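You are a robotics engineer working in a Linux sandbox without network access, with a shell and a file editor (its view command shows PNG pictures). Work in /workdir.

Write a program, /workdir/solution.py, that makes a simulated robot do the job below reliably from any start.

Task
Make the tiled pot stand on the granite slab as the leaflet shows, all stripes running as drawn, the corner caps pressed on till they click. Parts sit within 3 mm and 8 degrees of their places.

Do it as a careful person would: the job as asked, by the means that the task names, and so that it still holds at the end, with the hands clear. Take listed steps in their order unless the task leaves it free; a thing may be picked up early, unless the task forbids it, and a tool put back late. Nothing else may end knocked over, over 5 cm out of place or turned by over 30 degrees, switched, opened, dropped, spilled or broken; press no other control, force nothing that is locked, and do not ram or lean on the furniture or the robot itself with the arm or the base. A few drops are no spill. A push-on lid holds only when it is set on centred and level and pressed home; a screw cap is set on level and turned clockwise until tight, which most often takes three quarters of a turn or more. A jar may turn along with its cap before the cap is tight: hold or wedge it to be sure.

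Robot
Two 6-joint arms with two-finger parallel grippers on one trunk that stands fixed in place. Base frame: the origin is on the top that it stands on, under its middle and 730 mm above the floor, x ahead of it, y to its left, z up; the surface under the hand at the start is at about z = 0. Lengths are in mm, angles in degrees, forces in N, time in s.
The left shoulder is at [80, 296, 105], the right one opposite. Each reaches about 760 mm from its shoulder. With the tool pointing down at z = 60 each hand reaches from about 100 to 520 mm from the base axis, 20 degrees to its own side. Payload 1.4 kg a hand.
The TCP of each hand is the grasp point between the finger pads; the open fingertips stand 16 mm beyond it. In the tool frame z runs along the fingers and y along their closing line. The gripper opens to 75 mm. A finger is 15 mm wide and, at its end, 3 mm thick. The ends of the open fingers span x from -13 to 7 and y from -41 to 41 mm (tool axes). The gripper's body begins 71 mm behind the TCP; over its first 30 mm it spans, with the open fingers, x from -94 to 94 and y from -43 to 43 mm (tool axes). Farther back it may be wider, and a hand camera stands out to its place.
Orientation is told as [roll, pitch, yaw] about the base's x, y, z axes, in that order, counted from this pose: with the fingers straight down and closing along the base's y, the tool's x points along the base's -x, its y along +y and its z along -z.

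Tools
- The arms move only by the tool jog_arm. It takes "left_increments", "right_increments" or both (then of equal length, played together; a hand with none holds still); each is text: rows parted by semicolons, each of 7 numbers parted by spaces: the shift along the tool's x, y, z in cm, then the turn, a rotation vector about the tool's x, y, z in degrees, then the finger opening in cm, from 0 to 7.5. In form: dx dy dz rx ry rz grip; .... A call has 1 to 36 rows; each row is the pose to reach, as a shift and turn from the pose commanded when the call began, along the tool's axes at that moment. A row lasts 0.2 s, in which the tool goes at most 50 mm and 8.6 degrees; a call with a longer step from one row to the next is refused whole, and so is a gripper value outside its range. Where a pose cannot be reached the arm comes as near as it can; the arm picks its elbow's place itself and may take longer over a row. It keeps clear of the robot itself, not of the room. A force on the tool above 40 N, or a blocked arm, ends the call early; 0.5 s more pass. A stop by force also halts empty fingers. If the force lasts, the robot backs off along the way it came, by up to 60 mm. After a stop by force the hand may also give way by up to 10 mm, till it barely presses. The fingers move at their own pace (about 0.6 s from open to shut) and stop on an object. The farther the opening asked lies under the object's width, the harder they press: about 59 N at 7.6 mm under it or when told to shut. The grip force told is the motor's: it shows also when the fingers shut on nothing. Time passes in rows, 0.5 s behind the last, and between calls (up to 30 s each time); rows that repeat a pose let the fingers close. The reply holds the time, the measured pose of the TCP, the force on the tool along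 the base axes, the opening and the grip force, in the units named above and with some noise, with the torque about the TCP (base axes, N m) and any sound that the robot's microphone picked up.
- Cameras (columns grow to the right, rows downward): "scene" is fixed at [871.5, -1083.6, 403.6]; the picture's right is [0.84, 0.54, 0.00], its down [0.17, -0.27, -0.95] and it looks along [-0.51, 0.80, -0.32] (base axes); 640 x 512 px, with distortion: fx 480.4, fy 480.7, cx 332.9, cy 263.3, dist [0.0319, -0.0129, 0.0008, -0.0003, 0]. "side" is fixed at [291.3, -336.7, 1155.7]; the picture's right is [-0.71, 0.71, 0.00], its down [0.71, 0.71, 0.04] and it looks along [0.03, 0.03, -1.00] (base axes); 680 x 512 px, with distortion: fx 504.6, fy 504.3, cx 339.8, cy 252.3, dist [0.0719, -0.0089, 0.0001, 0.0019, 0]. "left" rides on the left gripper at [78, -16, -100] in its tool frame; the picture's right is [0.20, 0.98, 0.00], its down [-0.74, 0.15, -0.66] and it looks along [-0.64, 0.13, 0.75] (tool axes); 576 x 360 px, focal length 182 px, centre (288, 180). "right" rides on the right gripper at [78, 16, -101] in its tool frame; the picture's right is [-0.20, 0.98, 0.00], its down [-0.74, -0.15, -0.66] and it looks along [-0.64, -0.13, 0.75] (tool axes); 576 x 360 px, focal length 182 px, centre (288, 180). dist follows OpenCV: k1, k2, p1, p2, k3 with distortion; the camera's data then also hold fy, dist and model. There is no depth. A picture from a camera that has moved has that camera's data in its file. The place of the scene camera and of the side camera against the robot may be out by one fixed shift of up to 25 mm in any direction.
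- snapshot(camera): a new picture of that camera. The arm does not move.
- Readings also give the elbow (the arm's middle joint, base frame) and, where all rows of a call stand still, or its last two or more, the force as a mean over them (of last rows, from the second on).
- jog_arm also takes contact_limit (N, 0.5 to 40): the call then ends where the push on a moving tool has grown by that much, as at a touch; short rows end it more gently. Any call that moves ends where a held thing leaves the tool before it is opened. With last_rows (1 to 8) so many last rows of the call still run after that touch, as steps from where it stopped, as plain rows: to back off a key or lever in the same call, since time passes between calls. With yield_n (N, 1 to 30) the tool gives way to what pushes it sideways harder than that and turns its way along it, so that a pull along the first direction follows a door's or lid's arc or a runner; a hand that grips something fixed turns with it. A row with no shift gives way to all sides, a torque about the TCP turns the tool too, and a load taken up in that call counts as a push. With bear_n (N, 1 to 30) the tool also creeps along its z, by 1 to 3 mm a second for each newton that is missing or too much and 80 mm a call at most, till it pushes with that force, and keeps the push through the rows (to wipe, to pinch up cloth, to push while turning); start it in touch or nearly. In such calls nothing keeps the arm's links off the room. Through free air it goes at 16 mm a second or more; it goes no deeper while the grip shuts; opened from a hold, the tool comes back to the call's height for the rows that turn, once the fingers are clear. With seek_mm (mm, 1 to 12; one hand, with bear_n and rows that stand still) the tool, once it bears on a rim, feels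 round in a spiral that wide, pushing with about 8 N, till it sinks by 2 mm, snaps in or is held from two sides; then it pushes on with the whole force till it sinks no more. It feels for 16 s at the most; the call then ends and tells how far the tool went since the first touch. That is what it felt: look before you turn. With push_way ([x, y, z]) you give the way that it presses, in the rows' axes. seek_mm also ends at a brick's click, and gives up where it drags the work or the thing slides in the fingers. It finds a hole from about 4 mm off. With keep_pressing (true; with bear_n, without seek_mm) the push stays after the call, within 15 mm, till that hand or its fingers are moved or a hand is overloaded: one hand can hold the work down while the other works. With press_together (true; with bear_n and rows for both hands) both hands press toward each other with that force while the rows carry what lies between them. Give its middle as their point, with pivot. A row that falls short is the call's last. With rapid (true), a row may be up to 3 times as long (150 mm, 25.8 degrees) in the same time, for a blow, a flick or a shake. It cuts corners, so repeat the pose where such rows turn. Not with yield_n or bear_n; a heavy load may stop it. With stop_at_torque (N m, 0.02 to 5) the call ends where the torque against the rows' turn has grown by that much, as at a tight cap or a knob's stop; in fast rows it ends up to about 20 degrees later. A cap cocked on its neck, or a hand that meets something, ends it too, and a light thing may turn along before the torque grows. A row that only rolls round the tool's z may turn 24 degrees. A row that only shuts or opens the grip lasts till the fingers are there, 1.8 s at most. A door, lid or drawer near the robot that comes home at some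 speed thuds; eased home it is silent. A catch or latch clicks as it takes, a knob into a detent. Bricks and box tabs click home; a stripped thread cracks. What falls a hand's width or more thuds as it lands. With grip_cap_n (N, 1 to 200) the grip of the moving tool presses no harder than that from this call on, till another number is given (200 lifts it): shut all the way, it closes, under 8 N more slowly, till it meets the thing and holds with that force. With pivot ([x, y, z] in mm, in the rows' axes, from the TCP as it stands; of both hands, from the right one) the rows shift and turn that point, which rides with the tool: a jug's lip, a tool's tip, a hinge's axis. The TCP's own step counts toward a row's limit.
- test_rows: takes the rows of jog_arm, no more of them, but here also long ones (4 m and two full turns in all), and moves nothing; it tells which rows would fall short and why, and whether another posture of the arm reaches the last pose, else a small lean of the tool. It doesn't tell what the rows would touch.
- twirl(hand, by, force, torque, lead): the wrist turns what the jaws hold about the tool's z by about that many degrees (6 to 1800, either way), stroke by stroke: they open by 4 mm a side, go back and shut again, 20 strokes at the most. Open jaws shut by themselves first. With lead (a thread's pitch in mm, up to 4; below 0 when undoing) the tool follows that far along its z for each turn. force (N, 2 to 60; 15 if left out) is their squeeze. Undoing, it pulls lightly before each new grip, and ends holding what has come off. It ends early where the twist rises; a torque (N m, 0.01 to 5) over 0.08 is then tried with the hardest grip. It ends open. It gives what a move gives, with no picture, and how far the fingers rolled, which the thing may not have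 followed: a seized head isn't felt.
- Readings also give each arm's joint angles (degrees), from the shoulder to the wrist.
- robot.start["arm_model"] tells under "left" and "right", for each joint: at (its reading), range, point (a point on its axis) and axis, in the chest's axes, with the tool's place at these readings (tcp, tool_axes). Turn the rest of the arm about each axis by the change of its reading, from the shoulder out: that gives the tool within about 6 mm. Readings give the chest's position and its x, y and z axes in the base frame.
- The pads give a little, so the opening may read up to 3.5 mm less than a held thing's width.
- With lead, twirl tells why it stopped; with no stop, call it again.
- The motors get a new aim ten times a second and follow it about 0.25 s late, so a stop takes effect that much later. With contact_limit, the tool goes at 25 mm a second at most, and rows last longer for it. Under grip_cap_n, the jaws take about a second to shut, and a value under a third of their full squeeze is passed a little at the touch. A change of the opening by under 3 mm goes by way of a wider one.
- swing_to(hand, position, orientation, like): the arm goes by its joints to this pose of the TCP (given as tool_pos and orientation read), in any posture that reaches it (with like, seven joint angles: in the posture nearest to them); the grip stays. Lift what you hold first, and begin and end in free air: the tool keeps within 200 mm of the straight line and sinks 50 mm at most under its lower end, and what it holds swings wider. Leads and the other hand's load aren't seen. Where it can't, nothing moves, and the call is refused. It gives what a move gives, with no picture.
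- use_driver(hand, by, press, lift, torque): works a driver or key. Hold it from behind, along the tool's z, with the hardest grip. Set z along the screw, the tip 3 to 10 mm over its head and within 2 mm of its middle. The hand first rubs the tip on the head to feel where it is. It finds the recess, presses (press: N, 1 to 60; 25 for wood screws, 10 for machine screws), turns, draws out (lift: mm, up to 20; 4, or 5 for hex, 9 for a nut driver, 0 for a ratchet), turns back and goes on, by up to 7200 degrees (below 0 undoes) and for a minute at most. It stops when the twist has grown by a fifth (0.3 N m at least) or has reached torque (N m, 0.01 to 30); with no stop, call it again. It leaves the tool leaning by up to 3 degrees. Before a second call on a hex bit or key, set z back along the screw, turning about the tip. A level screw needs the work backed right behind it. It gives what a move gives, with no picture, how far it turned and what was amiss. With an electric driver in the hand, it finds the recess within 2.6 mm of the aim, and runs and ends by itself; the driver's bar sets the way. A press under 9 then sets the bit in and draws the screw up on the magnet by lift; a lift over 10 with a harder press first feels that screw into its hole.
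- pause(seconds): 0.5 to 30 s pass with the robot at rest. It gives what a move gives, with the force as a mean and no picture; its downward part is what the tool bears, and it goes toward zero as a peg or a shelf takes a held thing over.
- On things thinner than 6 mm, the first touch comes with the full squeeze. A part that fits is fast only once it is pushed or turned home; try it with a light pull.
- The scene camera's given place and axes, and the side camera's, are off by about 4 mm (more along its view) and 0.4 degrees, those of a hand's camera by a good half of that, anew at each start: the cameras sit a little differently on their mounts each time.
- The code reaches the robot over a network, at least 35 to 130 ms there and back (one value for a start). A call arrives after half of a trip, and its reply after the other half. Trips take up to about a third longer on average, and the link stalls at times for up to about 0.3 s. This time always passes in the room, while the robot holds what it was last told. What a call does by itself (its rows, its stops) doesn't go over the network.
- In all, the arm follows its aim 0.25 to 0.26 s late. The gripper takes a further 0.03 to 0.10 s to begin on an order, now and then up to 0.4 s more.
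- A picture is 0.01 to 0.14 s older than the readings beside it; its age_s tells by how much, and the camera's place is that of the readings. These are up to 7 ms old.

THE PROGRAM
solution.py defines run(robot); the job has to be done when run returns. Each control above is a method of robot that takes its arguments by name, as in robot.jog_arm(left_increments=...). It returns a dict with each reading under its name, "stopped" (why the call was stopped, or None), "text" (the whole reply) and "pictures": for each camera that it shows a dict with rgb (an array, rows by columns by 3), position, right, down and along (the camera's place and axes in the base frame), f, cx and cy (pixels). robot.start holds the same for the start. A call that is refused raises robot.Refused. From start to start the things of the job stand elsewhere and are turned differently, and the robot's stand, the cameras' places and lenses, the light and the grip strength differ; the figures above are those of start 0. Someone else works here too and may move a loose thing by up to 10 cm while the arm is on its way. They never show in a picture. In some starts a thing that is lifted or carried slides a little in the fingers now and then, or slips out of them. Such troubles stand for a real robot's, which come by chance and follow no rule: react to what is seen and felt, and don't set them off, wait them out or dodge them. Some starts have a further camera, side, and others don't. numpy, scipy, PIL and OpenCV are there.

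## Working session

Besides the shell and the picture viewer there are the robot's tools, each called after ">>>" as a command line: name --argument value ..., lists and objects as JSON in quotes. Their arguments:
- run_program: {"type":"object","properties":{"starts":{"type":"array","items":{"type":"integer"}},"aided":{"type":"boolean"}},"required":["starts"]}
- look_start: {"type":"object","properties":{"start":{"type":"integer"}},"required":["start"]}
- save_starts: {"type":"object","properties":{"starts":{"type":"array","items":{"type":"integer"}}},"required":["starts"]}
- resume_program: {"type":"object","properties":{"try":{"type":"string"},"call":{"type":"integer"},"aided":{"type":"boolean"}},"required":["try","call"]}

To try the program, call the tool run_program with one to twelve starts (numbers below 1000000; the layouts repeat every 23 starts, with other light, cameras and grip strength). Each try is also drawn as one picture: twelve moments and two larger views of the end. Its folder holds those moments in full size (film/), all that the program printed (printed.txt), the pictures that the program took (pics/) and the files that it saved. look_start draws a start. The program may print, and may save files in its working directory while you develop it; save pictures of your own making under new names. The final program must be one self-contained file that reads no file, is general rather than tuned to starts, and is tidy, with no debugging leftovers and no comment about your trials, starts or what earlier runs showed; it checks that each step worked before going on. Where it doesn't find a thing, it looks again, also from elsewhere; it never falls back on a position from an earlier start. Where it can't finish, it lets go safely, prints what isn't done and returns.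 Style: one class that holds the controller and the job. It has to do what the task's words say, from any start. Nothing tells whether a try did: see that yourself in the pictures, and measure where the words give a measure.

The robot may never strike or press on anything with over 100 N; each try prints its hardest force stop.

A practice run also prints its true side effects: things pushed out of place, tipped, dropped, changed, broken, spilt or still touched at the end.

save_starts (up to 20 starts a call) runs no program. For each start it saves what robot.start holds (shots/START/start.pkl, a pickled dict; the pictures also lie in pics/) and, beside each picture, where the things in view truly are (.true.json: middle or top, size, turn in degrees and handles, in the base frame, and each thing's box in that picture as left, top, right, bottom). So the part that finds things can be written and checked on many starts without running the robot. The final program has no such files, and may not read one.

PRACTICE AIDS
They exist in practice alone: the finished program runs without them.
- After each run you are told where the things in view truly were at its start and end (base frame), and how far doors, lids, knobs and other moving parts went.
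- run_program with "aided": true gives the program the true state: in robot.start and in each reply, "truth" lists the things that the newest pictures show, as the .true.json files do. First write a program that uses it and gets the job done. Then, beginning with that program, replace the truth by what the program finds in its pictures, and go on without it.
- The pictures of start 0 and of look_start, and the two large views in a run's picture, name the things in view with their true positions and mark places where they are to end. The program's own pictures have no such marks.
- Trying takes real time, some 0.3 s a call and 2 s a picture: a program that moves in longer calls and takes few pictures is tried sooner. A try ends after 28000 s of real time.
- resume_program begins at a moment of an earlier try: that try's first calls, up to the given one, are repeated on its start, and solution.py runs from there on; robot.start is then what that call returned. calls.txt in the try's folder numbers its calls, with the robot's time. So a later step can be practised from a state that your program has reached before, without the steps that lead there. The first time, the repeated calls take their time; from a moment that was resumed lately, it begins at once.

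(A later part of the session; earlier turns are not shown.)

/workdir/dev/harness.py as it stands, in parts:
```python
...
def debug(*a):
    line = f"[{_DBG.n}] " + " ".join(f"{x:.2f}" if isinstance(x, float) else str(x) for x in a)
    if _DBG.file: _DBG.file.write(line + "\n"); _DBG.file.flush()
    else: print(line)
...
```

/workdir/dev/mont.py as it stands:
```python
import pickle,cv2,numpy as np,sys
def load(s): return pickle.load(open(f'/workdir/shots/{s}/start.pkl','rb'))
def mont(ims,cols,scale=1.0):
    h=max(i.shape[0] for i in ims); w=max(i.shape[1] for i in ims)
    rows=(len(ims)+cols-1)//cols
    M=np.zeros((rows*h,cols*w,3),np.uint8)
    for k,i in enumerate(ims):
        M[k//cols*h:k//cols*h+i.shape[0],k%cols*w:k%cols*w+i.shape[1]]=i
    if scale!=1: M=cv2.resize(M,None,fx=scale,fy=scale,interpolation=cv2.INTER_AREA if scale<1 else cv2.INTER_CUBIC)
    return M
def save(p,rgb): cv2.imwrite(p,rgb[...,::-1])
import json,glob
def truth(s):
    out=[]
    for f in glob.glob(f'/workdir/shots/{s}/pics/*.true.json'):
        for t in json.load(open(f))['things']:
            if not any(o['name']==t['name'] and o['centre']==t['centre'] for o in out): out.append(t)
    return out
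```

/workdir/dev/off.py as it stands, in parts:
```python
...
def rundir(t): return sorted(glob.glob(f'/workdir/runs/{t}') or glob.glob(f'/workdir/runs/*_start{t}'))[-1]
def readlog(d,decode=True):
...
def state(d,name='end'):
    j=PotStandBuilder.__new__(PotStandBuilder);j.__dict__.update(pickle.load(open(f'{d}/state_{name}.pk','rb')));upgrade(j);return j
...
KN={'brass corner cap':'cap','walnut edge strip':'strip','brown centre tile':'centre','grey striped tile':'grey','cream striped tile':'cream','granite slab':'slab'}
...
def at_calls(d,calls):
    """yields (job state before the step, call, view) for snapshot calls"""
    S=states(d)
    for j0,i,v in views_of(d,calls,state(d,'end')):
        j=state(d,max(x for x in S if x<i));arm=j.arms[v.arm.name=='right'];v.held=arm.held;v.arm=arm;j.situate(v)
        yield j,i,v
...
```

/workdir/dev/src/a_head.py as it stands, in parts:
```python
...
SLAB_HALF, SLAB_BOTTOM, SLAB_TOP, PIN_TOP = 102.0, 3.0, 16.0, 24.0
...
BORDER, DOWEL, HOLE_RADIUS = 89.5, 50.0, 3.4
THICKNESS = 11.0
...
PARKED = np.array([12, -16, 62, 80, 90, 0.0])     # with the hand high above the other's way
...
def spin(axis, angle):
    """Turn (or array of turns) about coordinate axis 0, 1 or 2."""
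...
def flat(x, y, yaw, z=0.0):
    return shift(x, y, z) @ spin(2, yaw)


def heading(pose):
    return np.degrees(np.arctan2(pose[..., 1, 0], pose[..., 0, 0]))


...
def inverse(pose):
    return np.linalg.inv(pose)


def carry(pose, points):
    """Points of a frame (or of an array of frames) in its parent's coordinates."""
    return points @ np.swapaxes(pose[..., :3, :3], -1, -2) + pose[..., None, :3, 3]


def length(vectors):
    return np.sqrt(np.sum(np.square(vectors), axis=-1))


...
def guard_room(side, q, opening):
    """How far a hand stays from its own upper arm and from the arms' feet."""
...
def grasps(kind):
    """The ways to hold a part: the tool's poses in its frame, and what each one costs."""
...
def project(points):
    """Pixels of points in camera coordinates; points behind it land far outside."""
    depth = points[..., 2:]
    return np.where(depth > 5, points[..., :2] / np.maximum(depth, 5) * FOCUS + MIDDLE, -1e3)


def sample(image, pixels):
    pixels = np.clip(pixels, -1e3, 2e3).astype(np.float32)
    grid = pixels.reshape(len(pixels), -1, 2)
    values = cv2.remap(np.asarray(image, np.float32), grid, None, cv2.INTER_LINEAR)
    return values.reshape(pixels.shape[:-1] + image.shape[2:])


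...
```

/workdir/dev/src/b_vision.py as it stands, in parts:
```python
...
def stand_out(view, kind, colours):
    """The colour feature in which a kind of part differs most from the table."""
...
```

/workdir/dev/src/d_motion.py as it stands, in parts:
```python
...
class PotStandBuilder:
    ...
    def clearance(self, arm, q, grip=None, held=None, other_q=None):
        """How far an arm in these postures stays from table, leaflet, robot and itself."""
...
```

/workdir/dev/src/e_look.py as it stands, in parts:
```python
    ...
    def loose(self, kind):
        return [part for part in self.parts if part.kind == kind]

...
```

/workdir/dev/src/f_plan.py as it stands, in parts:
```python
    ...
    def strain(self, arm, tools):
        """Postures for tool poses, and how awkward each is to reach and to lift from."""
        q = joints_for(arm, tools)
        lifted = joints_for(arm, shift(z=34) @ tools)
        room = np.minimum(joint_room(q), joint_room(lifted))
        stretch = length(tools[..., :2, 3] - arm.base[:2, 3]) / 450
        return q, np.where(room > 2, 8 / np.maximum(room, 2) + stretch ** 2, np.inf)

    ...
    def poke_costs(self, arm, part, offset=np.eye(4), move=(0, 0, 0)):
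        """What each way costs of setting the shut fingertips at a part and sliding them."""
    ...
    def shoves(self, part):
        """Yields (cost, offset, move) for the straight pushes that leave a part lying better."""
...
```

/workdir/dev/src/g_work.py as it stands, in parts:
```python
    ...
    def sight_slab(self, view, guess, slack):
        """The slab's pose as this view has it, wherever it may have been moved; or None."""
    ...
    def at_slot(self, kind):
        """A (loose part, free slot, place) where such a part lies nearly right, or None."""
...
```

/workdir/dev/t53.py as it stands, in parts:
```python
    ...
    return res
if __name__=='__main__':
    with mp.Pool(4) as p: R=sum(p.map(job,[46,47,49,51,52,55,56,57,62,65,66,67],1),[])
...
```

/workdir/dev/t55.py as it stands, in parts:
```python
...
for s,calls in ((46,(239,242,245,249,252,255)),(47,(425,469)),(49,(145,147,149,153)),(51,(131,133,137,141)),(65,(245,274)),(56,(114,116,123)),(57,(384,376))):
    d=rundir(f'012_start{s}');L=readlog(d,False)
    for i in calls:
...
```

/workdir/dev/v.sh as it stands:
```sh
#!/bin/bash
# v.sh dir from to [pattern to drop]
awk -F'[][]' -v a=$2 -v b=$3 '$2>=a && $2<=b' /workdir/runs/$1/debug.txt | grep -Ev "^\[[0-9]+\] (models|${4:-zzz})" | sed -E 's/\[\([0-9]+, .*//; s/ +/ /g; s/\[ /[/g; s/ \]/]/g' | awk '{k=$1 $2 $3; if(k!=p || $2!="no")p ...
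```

View /workdir/dev/a.png

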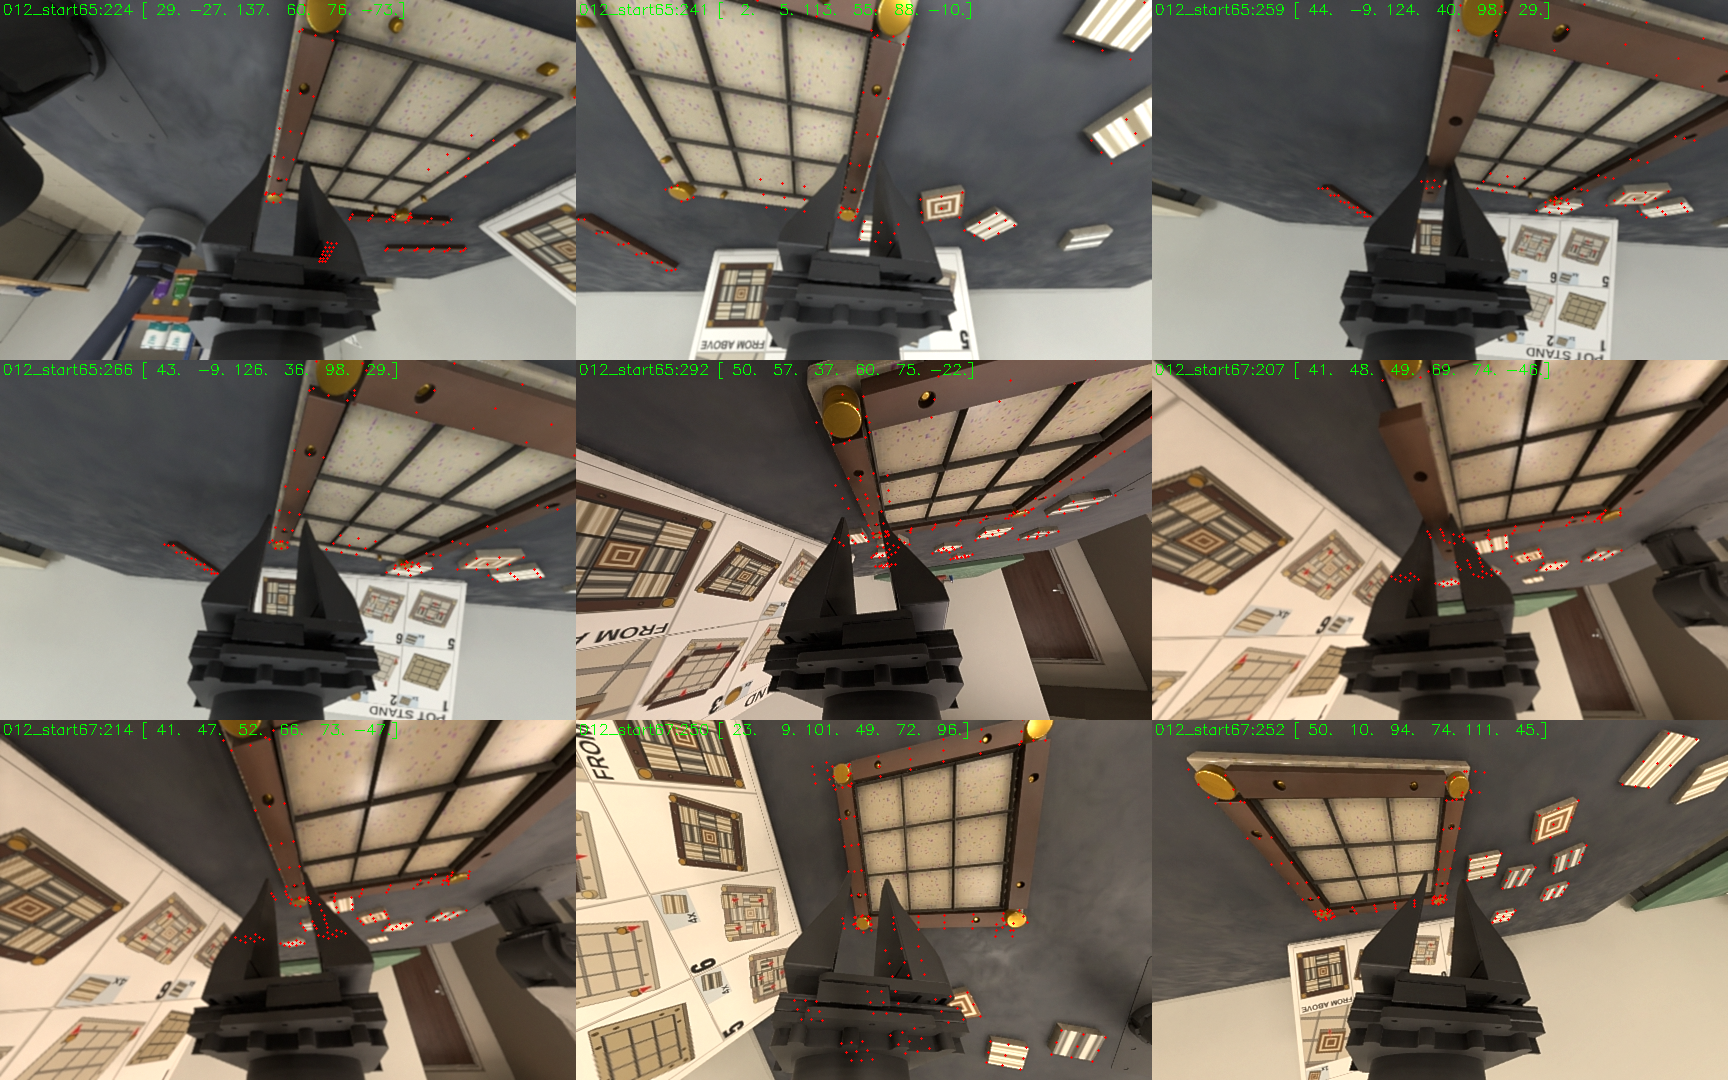

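```bash
cd /workdir/dev; ./v.sh 012_start67 120 196 'descend|opened|closed|slab \[|part' | cut -c1-170 | head -50; echo; ./v.sh 012_start65 400 800 'descend|opened|closed|slab \[|held|part|pick|slab sought' | cut -c1-150 | head -80
```

```text
[120] held [0. 0.81 0.39 -0.04 -0.41 0.06] 1.00 [-0.37 0.91 1.09 -0.07 -0.91 0.04] 1.00 1.00
[120] MISS cap 2 [1.91 -2.06 -1.02 -0.47 -0.4 -0.13] [-2. 0.6 1.6]
[121] heard snap 4
[123] JUDGE cap [0.99 -0.93 -0.3 0.12 -0.09 0.] 1.00 1.00 True
[123] choose strip left [441.75 44.19] tilt 12.00 -94.73
[125] choose strip left [468.99 40.93] tilt 12.00 4.05
[129] pick miss [1.9 -2.51 -3.15] [-0.3 0.7 0.6]
[131] pick miss [-0.95 -1.35 4.09] [0. -0.4 0.4]
[133] pick miss [0.52 0.29 -3.81] [0.1 0.3 -0.1]
[133] choose strip right [328.7 -402.16] tilt 12.00 4.29
[139] pick miss [1.02 1.05 0.23] [-0.4 -0.3 1.2]
[143] held [0.45 -0.21 -0.53 -0.04 -0.11 -0.56] 0.98 [0.7 -0.09 -1.08 -0.09 0.05 -0.51] 0.98 0.99
[143] MISS strip 0 [-0.78 -3.03 32.64 0.77 -0.03 0.8] [-2. -0.7 -0.8]
[145] held [0.37 -0.27 -0.4 -0.05 0.06 -0.53] 0.96 [0.65 -0.13 -1.04 -0.15 0.31 -0.45] 0.96 0.99
[145] MISS strip 1 [-0.99 -0.56 12.27 0.03 0.06 -0.11] [-0.3 -0.2 0.8]
[147] held [0.35 -0.26 -0.4 -0.05 0.1 -0.51] 1.00 [0.61 -0.14 -1. -0.15 0.36 -0.43] 1.00 0.98
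[147] MISS strip 2 [-0.17 0.2 3.73 0.32 -0.24 -0.13] [1.1 -0.4 6.2]
[150] JUDGE strip [-0.44 -0.43 0.15 -0.03 0.04 -0.22] 0.87 0.84 True
[150] choose strip right [373.31 -202.21] tilt 12.00 3.48
[154] pick miss [0.54 -0.8 0.3] [-0.6 0.1 1.2]
[158] held [-0.52 -0.08 0.13 -0.03 0.14 -0.16] 0.95 [-0.85 -0.21 0.71 -0.1 0.02 -0.19] 0.96 0.94
[158] MISS strip 0 [3.16 3.54 34.64 0.67 0.03 -0.55] [-1. -2.3 -1.6]
[160] held [-0.45 -0.06 -0.07 -0.02 0.11 -0.19] 0.95 [-0.33 -0.01 -0.31 -0.06 0.24 -0.15] 0.95 0.77
[160] MISS strip 1 [0.48 0.52 12.62 0.05 0.55 -0.1] [0. -0.2 0.3]
[162] held [-0.21 -0.2 -0.42 0.01 0.05 -0.09] 0.93 [0.19 -0.02 -1.35 0.02 0.46 0.04] 0.91 0.66
[162] MISS strip 2 [0.72 -0.3 2.44 -0.05 -0.02 -0.19] [-0.2 -0.2 4.2]
[165] JUDGE strip [0.82 0.04 0.66 0.02 0.34 -0.67] 0.63 0.63 False
[165] judge free strip [2.03 0.19 2.66 1.3 -0.18 -1.11] 0.65 0.57
[171] search slab strip 13
[173] search slab strip 13
[175] search slab strip 13
[177] search slab strip 13
[177] choose strip left [468.78 41.59] tilt 22.00 4.51
[181] pick miss [1.17 -3.7 0.97] [0.2 -0.2 1.]
[183] pick miss [-0.93 -1.67 0.3] [0.2 0.3 0.8]
[187] held [0.16 0.32 -0.1 0.01 0.04 0.1] 1.00 [0.16 0.32 -0.1 -0. 0.05 0.09] 1.00 0.94
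[187] MISS strip 0 [-0.1 -1.9 27.64 -0.31 -1.4 -0.21] [2.4 -1.6 0.6]
[189] held [0.18 0.33 -0.09 0. 0.09 0.07] 1.00 [0.2 0.33 -0.11 -0.04 0.12 0.07] 1.00 0.98
[189] MISS strip 1 [0.96 -1.53 9.89 -0.46 -0.11 0.08] [-0.6 -0.4 0.7]
[191] held [0.16 0.35 -0.08 0. 0.05 0.05] 1.00 [0.16 0.35 -0.08 -0.02 0.07 0.04] 1.00 0.86
[191] MISS strip 2 [-0.26 0.14 3.08 -0.01 0.01 -0.03] [-1.6 1.1 7.2]
[194] JUDGE strip [-0.46 0.18 -0.08 -0.05 -0.07 0.08] 0.94 0.90 True
[194] choose strip right [431.9 -279.82] tilt 22.00 5.87

[400] MISS grey 2 [0.01 -0.03 3.31 0.6 0.2 0.05] [-0.8 -1. 6.7]
[403] JUDGE grey [-0.43 -0.03 -0.71 -0.69 -0.11 0.19] 0.92 0.98 True
[403] choose cream left [221.73 464.66] tilt 0.00 2.19
[411] MISS cream 0 [0.85 -2.42 31.52 0.26 -0.22 1.35] [0.4 0. -0.4]
[413] MISS cream 1 [-0.85 -1.56 9.9 0.13 0.02 -0.14] [0. -0.5 -0.5]
[415] MISS cream 2 [0.14 0.84 1.49 0.54 -0.08 -0.08] [0.4 0.5 7.5]
[418] JUDGE cream [0.23 0.87 1.29 0.71 -0.54 -0.05] 1.00 0.94 True
[418] choose cream left [300.07 541.02] tilt 0.00 2.55
[428] MISS cream 0 [0.07 0.79 33.08 0.5 1.28 0.12] [2.3 -0.9 0.2]
[430] MISS cream 1 [0.83 -1.82 8.37 -0.03 0.1 0.04] [0.5 -0.5 0.4]
[432] MISS cream 2 [-0.21 0.15 1.34 -0.16 0.1 0.07] [-0.3 0.7 6.2]
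[435] JUDGE cream [-0.38 0.27 0.7 -0.18 -0.13 0.43] 1.00 0.97 True
[435] choose cream left [464.27 321.41] tilt 12.00 3.28
[445] MISS cream 0 [0.05 -0.86 27.97 1.35 -0.15 0.21] [1.9 -1.2 0.3]
[447] MISS cream 1 [-1. -0.24 9.75 0.23 -0.09 0.08] [1. -0.2 -0.1]
[449] MISS cream 2 [0.5 -0.2 3.82 -0.03 -0.19 -0.09] [-2.2 1.4 6.4]
[452] JUDGE cream [-0.02 0.54 0.43 0.26 -0.29 0.19] 1.00 0.93 True
[452] choose cream left [451.84 482.9] tilt 12.00 3.33
[464] MISS cream 0 [0.21 -0.14 26.82 0.95 -1.43 -0.3] [1.7 -0.5 -0.7]
[466] MISS cream 1 [-0.88 0.01 8.93 0.14 -0.19 0.1] [1. 0.1 1.]
[468] MISS cream 2 [0.09 0.07 2. -0.22 -0.41 0.05] [0.4 1.3 7.9]
[471] JUDGE cream [0.19 0.23 -0.25 0.59 0.62 0.07] 1.00 0.94 True
[473] JUDGE strip [0.43 0.49 -0.07 0.03 0.01 -0.06] 0.89 0.74 True
[473] JUDGE strip [0.38 0.17 0.04 -0.07 0.04 -0.35] 0.85 0.60 True
[473] JUDGE strip [4.01 -0.4 -0.56 -0. -0.26 0.01] 0.55 0.43 False
[473] judge free strip [10.92 1.05 7.08 0.93 -6.37 0.41] 0.79 0.51
[473] JUDGE strip [1.09 2.03 0.06 -0.26 -0.15 -0.04] 0.90 0.00 False
[473] judge free strip [-0.41 1.19 0.7 -8.36 -2.15 2.06] 0.91 0.83
[473] JUDGE centre [-0.49 0.64 0.12 -0.11 -0.05 0.02] 0.88 0.96 True
[473] JUDGE grey [-0.4 0.08 0.32 0.36 0.15 0.2] 0.86 0.99 True
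[473] JUDGE grey [-0.37 -0.93 -1.38 -0.28 -0.67 0.49] 0.82 0.98 True
[473] JUDGE grey [0.82 0.53 -0.28 -0.23 0.01 0.2] 0.74 0.99 True
[473] JUDGE grey [-0.08 0.14 -0.13 -0.8 1.05 0.18] 0.86 0.99 True
[473] JUDGE cream [0.34 0.22 0.41 0.54 -1.06 0.21] 1.00 0.95 True
[473] JUDGE cream [0.36 -0.11 -0. 0.21 0.1 0.37] 1.00 0.99 True
[473] JUDGE cream [0.07 -0.03 0.1 0.09 0.29 0.08] 1.00 0.00 False
[473] judge free cream [0.07 -0.03 0.11 0.08 0.3 0.08] 1.00 0.00
[473] JUDGE cream [-0.14 0.26 -0.2 0.53 0.52 0.04] 0.99 0.98 True
[475] JUDGE strip [-2.61 -0.58 -0.19 0. 0.04 0.05] 0.82 0.13 False
[475] judge free strip [-2.29 -0.4 -0.92 -0.02 0.19 0.11] 0.80 0.14
[475] JUDGE strip [0.09 -2.43 -0.04 0.02 0.06 0.02] 0.58 0.70 False
[475] judge free strip [0.15 -1.6 6.51 0.64 -0.47 0.12] 0.75 0.61
[475] JUDGE cream [1.04 0.04 0.21 0.3 0.21 0.2] 1.00 0.96 True
[477] JUDGE strip [3.02 -6.31 -0.98 0.01 -0.04 -0.22] 0.68 0.22 False
[477] judge free strip [0.45 -2.39 -5. 1.58 -0.58 -0.79] 0.70 0.23
[477] JUDGE strip [-1.14 2.12 0.16 -0.25 0.24 0.39] 0.89 0.51 True
[479] JUDGE strip [1.46 0.2 -0.19 -0.02 0.02 -0.06] 0.60 0.42 False
[479] judge free strip [-0.21 1.06 -5.41 -3.5 -0.68 -0.28] 0.64 0.41
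[479] SUSPECT strip [-89.5 0.]
[481] JUDGE strip [3.97 -0.41 -0.76 -0. -0.48 0.08] 0.55 0.43 False
[481] judge free strip [10.3 0.86 7.38 -0.81 -5.48 0.5] 0.74 0.52
[486] search slab strip 3
[486] choose strip left [342.21 286.26] tilt 12.00 -94.80
[490] search strip left 28.29 2
[492] search strip left 2.99 3
[494] search strip left 2.47 3
[496] search strip left 2.30 3
[499] search strip left 1.76 3
[502] search strip right 1.36 3
[505] search strip left 0.90 3
[507] search strip left 0.74 3
[510] search strip right 0.66 3
[512] search strip right 0.33 3
[515] search strip left 0.32 3
[517] search strip left 0.28 3
[519] search strip left 0.24 3
[522] search strip right 0.22 3
[525] search slab strip 5
[525] choose strip left [306.93 114.79] tilt 0.00 -95.45
[527] choose strip left [249.74 106.87] tilt 0.00 -95.86
[534] search strip left 71.84 5
[536] search strip left 28.45 5
[538] search strip left 27.45 5
[541] search strip left 10.94 7
[541] shove strip left [311.45 89.34] [-48.92 -39.69 0.] 0.00 [-72.36 -20.68 2.5]
[545] search strip left 48.14 7
[547] search strip left 8.65 8
[550] search strip left 5.51 8
[552] search strip left 4.10 8
[555] search strip left 3.81 8
```

```bash
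cd /workdir/dev; grep -E "^\[(278|287|288)\] stopped" /workdir/runs/012_start62/debug.txt | cut -c1-400; cat > t60.py <<'E'
from off import *
import off; off.debug=lambda *a:0
d=rundir('012_start62');j=state(d,274);L=readlog(d,False)
for p in j.parts: print(p.kind,p.pose[:3,3],heading(p.pose).round())
p=j.loose('grey')[0]
for i in (277,278,279,286,287,288):
    r=L[i][2];a=r['right_joint angles'];q=np.array(a[:2]+a[3:]);arm=j.arms[1]
    print(i,q,r['right_tool_pos'],'guard',guard_room(-1,q,0).round(1),'clear',j.clearance(arm,q,0).round(1))
for arm in j.arms:
    poses,c=grasps('grey');q,strain=j.strain(arm,p.pose@poses);ok=np.isfinite(strain)
    for k in np.flatnonzero(ok): print(arm.name,q[k].round(0),'clear',j.clearance(arm,q[k],55,other_q=PARKED).round(1),'guard',guard_room(arm.side,q[k],55).round(1))
for cost,offset,move in j.shoves(p):
    print(round(cost,1),move.round(0),[ (np.isfinite(c).sum(),c.min().round(1)) for arm in j.arms for c in [j.poke_costs(arm,p,offset,move)]])
for L in range(23):
    T=truth(L);out=[]
    for t in T:
        if t['name'] in KN and 'slab' not in t['name']:
            c=np.array(t['centre'][:2]);r=min(length(c-(60,300)),length(c-(60,-300)))
            if r<175 or c[0]<90: out.append((KN[t['name']],int(r),c.round().astype(int).tolist(),int(t['yaw'])))
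    print(L,out)
E
python3 t60.py
```

```text
[278] stopped right None ["right hand out of reach, approached as far as the arm can:row 2 (row 2: the arm would meet the robot's body; short by 5.0 mm and 0.0 degrees)"]
[287] stopped right None ["right hand out of reach, approached as far as the arm can:row 9 (row 9: the arm would meet the robot's body; short by 4.0 mm and 0.0 degrees)"]
[288] stopped right None ["right hand out of reach, approached as far as the arm can:row 1 (row 1: the arm would meet the robot's body; short by 4.0 mm and 1.0 degrees)"]
cream [258.99 146.2   -0.03] 164.0
cream [ 477.51 -282.47   -0.94] 43.0
grey [  33.11 -168.99   -1.1 ] 119.0
cream [ 246.74 -140.6    -1.03] 60.0
cream [339.88  94.7   -0.88] 145.0
cream [ 199.92 -341.9    -0.18] 134.0
277 [ 69.4  -5.7 137.5  61.5  71.9 -35.9] [79.2, -172.2, 23.7] guard 8.5 clear 13.5
278 [ 70.3  -6.4 137.6  61.2  71.7 -34.7] [76.2, -170.6, 24.4] guard 10.4 clear 19.2
279 [ 70.   -6.3 138.   61.2  71.8 -35.4] [76.9, -172.5, 23.4] guard 7.8 clear 11.5
286 [ 81.7  -1.6 133.7  65.4  76.3 -53.7] [74.8, -164.7, 24.3] guard 14.2 clear 24.8
287 [ 98.3  -6.7 137.2  62.1  72.  -36.1] [15.5, -177.6, 27.2] guard 4.6 clear 1.8
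288 [ 98.3  -6.7 137.2  62.   72.  -35.9] [15.3, -177.3, 27.0] guard 4.9 clear 2.7
left [ 95.  46.  60.  65.  80. -55.] clear -59.7 guard -15.9
left [ 92.  40.  72.  55.  72. -57.] clear -59.1 guard -15.7
left [ 88.  36.  80.  47.  63. -58.] clear -59.1 guard -15.7
left [ 86.  33.  87.  39.  55. -59.] clear -59.8 guard -15.9
left [94. 45. 62. 61. 97. 33.] clear -11.5 guard 6.4
left [ 96.  36.  78.  45. 103.  34.] clear -0.2 guard 8.9
left [ 98.  30.  91.  32. 109.  34.] clear -15.3 guard 11.5
left [100.  25. 100.  20. 114.  33.] clear -28.2 guard 13.9
left [ 85.  37.  80.  56.  79. 116.] clear -64.0 guard -17.3
left [ 82.  35.  89.  46.  68. 113.] clear -59.0 guard -15.7
left [ 79.  34.  95.  38.  59. 112.] clear -58.0 guard -15.3
right [104. -19. 143.  56.  88. -14.] clear -73.8 guard -20.6
right [100. -33. 150.  52.  84. -18.] clear -129.6 guard -39.2
right [107.  -5. 136.  61.  91. -12.] clear -16.9 guard -1.6
right [ 94. -46. 156.  51.  79. -22.] clear -142.6 guard -43.5
right [108.   8. 129.  67.  93.  -9.] clear -40.2 guard 3.8
right [ 86. -57. 160.  51.  72. -28.] clear -131.1 guard -39.7
right [109.  17. 124.  72.  94.  -8.] clear -53.9 guard 3.8
right [ 75. -67. 163.  54.  62. -36.] clear -130.9 guard -39.6
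right [118. -33. 151.  62.  88. -90.] clear -58.4 guard -15.5
right [ 101.  -30.  148.   66.   77. -107.] clear -57.2 guard -15.1
right [134. -29. 152.  60. 100. -74.] clear -63.5 guard -17.2
right [147. -19. 152.  59. 110. -59.] clear -68.6 guard -18.9
right [154.  -9. 151.  59. 116. -49.] clear -72.7 guard -20.2
right [ 45. -62. 166.  71.  65. 108.] clear -143.3 guard -43.8
right [ 19. -53. 169.  73.  56.  79.] clear -162.9 guard -50.3
right [ 83. -24. 147.  58.  88.  55.] clear -70.4 guard -19.5
right [ 96. -32. 149.  58. 100.  68.] clear -77.7 guard -21.9
right [ 74. -13. 144.  59.  80.  45.] clear -62.5 guard -16.8
right [110. -34. 151.  60. 110.  81.] clear -78.0 guard -22.0
right [ 68.  -1. 139.  62.  74.  37.] clear -57.7 guard -15.2
right [123. -31. 151.  63. 120.  95.] clear -74.4 guard -20.8
right [ 64.   8. 136.  65.  70.  31.] clear -56.1 guard -14.7
right [134. -26. 151.  67. 126. 109.] clear -71.7 guard -19.9
-1.2 [-19.  33.   0.] [(np.int64(0), np.float64(inf)), (np.int64(0), np.float64(inf))]
-1.7 [-24.  29.   0.] [(np.int64(0), np.float64(inf)), (np.int64(0), np.float64(inf))]
-2.4 [-29.  25.   0.] [(np.int64(0), np.float64(inf)), (np.int64(0), np.float64(inf))]
-3.4 [-33.  19.   0.] [(np.int64(0), np.float64(inf)), (np.int64(0), np.float64(inf))]
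-4.4 [-36.  13.   0.] [(np.int64(0), np.float64(inf)), (np.int64(0), np.float64(inf))]
-5.7 [-145.   27.    0.] [(np.int64(0), np.float64(inf)), (np.int64(0), np.float64(inf))]
-9.5 [-138.    1.    0.] [(np.int64(0), np.float64(inf)), (np.int64(10), np.float64(3.6))]
-9.2 [-146.  -24.    0.] [(np.int64(0), np.float64(inf)), (np.int64(14), np.float64(3.2))]
-5.9 [-140.  -49.    0.] [(np.int64(0), np.float64(inf)), (np.int64(12), np.float64(2.5))]
-1.1 [-129.  -73.    0.] [(np.int64(0), np.float64(inf)), (np.int64(11), np.float64(2.3))]
-5.8 [126.  21.   0.] [(np.int64(5), np.float64(3.3)), (np.int64(11), np.float64(3.3))]
-9.0 [121.  43.   0.] [(np.int64(2), np.float64(13.5)), (np.int64(10), np.float64(3.0))]
-7.3 [129.  73.   0.] [(np.int64(2), np.float64(17.0)), (np.int64(11), np.float64(3.4))]
-4.7 [45. 37.  0.] [(np.int64(0), np.float64(inf)), (np.int64(11), np.float64(4.0))]
-4.0 [31. 36.  0.] [(np.int64(0), np.float64(inf)), (np.int64(1), np.float64(22.8))]
-4.0 [19. 33.  0.] [(np.int64(0), np.float64(inf)), (np.int64(0), np.float64(inf))]
-2.9 [13. 36.  0.] [(np.int64(0), np.float64(inf)), (np.int64(0), np.float64(inf))]
-2.1 [ 7. 37.  0.] [(np.int64(0), np.float64(inf)), (np.int64(0), np.float64(inf))]
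-1.4 [ 0. 38.  0.] [(np.int64(0), np.float64(inf)), (np.int64(0), np.float64(inf))]
-1.1 [-6. 37.  0.] [(np.int64(0), np.float64(inf)), (np.int64(0), np.float64(inf))]
-1.0 [-13.  36.   0.] [(np.int64(0), np.float64(inf)), (np.int64(0), np.float64(inf))]
0 [('grey', 185, [53, -115], -52), ('grey', 113, [128, -209], -47)]
1 [('strip', 162, [124, -151], -39)]
2 [('grey', 221, [89, 80], 72), ('strip', 145, [140, -422], -40)]
3 [('cream', 135, [185, 249], 39), ('cream', 121, [119, -194], 68)]
4 [('cream', 110, [169, 320], 138)]
5 [('centre', 184, [-4, -127], -20), ('grey', 206, [84, -95], -143), ('cream', 171, [231, -287], 48)]
6 [('grey', 166, [22, -138], 14), ('cream', 156, [140, -166], -84)]
7 [('centre', 156, [209, 347], -43), ('strip', 152, [41, -149], 55), ('strip', 102, [148, -352], -89), ('cap', 173, [209, -211], 178)]
8 [('cream', 169, [223, 255], 72)]
9 [('cream', 134, [140, 192], -160), ('strip', 169, [119, -141], 130), ('cap', 71, [131, -295], 98)]
10 [('grey', 101, [136, 232], -178), ('cream', 173, [184, 422], 73), ('cream', 116, [176, 315], -178), ('strip', 120, [39, -181], 7), ('strip', 152, [198, -364], -14)]
11 [('strip', 152, [206, 255], 139), ('strip', 216, [82, -85], -162)]
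12 [('cream', 123, [145, 389], 52), ('cream', 146, [118, 165], -119)]
13 [('grey', 131, [134, 191], 103), ('cap', 82, [139, -325], -93), ('cap', 141, [183, -231], 23)]
14 [('cream', 131, [188, 332], -66), ('cap', 132, [112, 178], -28)]
15 [('grey', 158, [158, 425], -34), ('cream', 182, [27, 121], 144), ('cream', 122, [176, 262], 105)]
16 [('centre', 133, [172, -227], 151), ('grey', 135, [34, -167], -61), ('cream', 145, [200, -341], -46)]
17 [('grey', 126, [145, 206], 145), ('cream', 134, [138, 410], 80)]
18 [('grey', 151, [36, 150], -159), ('strip', 164, [101, -459], 84), ('strip', 160, [213, -348], -41)]
19 [('grey', 120, [144, 386], 169)]
20 [('grey', 171, [231, 314], -119), ('cream', 128, [121, 187], 110)]
21 [('grey', 97, [148, 342], 82)]
22 [('grey', 122, [162, 232], 84), ('cream', 157, [106, -149], 106), ('cap', 121, [175, -260], 88)]
```

```bash
cd /workdir/dev; cp -r src /tmp/src_012; cat > t61.py <<'E'
from off import *
import off; off.debug=lambda *a:0
import multiprocessing as mp
def job(s):
    d=rundir(f'012_start{s}');out=[]
    calls=[int(l[1:l.index(']')]) for l in open(d+'/debug.txt') if ' JUDGE ' in l or 'search slab' in l]
    for j,i,v in at_calls(d,set(calls)):
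        if np.isnan(v.q).any(): continue
        slab=j.sight_slab(v,j.slab,3)
        if slab is None: continue
        near=j.at_slot('strip')
        for turn in range(0,360,90):
            place=spin(2,turn)@flat(0,BORDER,0,SLAB_TOP)
            there=any(length((p.pose-place)[:2,3])<5 for p in j.placed) or bool(near and length((near[2]-place)[:2,3])<5)
            pts=carry(slab@place,np.array([(x,y,THICKNESS) for x in range(-70,71,10) for y in (-4,4)]))
            px=project(carry(inverse(v.camera),pts));cl=sample(v.clear,px)>.99
            if cl.sum()<12: continue
            c=sample(v.image,px)[cl]
            out.append((s,i,turn,there,np.median(c[:,1]/v.tint[1]/v.table),np.median(stand_out(v,'strip',c))))
    return out
if __name__=='__main__':
    with mp.Pool(2) as p: R=sum(p.map(job,[46,47,49,52,55,56,57,62,65,66,67],1),[])
    pickle.dump(R,open('pres.pkl','wb'))
    for t in (True,False):
        A=np.array([r[4:] for r in R if r[3]==t]);print(t,len(A),np.percentile(A,[0,2,10,50,90,98,100],axis=0).T.round(3))
    print([(r[:3],round(float(r[4]),2),round(float(r[5]),3)) for r in R if r[3] and (r[4]>1.7 or r[5]<0.04)][:30])
    print([(r[:3],round(float(r[4]),2),round(float(r[5]),3)) for r in R if not r[3] and r[4]<2 and r[5]>0.03][:30])
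E
time python3 t61.py
```

```text
True 447 [[0.64 0.75 0.85 1.01 1.35 1.65 2.48]
 [0.01 0.02 0.05 0.08 0.1  0.1  0.11]]
False 200 [[0.29 0.42 0.85 1.19 2.12 2.5  2.82]
 [0.   0.   0.   0.01 0.05 0.09 0.11]]
[((46, 184, 0), 1.55, 0.031), ((46, 184, 90), 1.73, 0.062), ((47, 245, 0), 1.59, 0.029), ((47, 288, 0), 1.65, 0.035), ((47, 316, 0), 1.51, 0.021), ((47, 484, 0), 1.64, 0.034), ((52, 253, 0), 1.39, 0.026), ((52, 329, 180), 0.99, 0.036), ((52, 437, 90), 1.34, 0.037), ((52, 437, 180), 0.96, 0.036), ((55, 211, 90), 1.46, 0.036), ((56, 268, 0), 1.07, 0.02), ((56, 268, 90), 1.47, 0.03), ((57, 265, 0), 1.01, 0.023), ((57, 265, 90), 1.25, 0.03), ((57, 350, 0), 1.28, 0.019), ((57, 369, 0), 1.32, 0.01), ((57, 444, 0), 1.13, 0.04), ((57, 450, 0), 1.2, 0.018), ((57, 488, 0), 1.21, 0.021), ((57, 521, 0), 1.22, 0.019), ((62, 212, 0), 1.49, 0.037), ((62, 212, 90), 1.79, 0.022), ((62, 212, 180), 1.53, 0.024), ((62, 212, 270), 1.12, 0.038), ((65, 292, 90), 1.49, 0.026), ((65, 292, 270), 1.37, 0.026), ((65, 452, 90), 2.2, 0.015), ((65, 471, 90), 1.87, 0.026), ((65, 473, 90), 1.94, 0.019)]
[((52, 70, 180), 0.29, 0.11), ((52, 132, 180), 0.4, 0.11), ((62, 112, 180), 1.05, 0.086), ((65, 585, 90), 1.2, 0.077), ((67, 67, 270), 0.39, 0.095), ((67, 106, 90), 1.03, 0.03), ((67, 150, 270), 0.68, 0.041), ((67, 165, 270), 0.6, 0.057), ((67, 171, 90), 0.93, 0.083), ((67, 173, 90), 0.96, 0.079), ((67, 173, 270), 0.42, 0.109), ((67, 175, 90), 0.96, 0.071), ((67, 177, 90), 0.94, 0.082), ((67, 250, 90), 1.07, 0.046), ((67, 252, 90), 0.95, 0.081), ((67, 288, 90), 0.99, 0.068), ((67, 292, 90), 0.93, 0.084), ((67, 329, 90), 1.36, 0.035), ((67, 367, 90), 0.95, 0.075), ((67, 369, 90), 0.96, 0.073), ((67, 391, 90), 0.9, 0.08), ((67, 393, 90), 0.92, 0.063), ((67, 395, 90), 1.19, 0.038), ((67, 397, 90), 1.1,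 0.047), ((67, 431, 90), 0.9, 0.077), ((67, 433, 90), 0.92, 0.064), ((67, 435, 90), 1.2, 0.035), ((67, 437, 90), 1.09, 0.048)]
real	0m20.084s
user	0m33.435s
sys	0m1.106s
```

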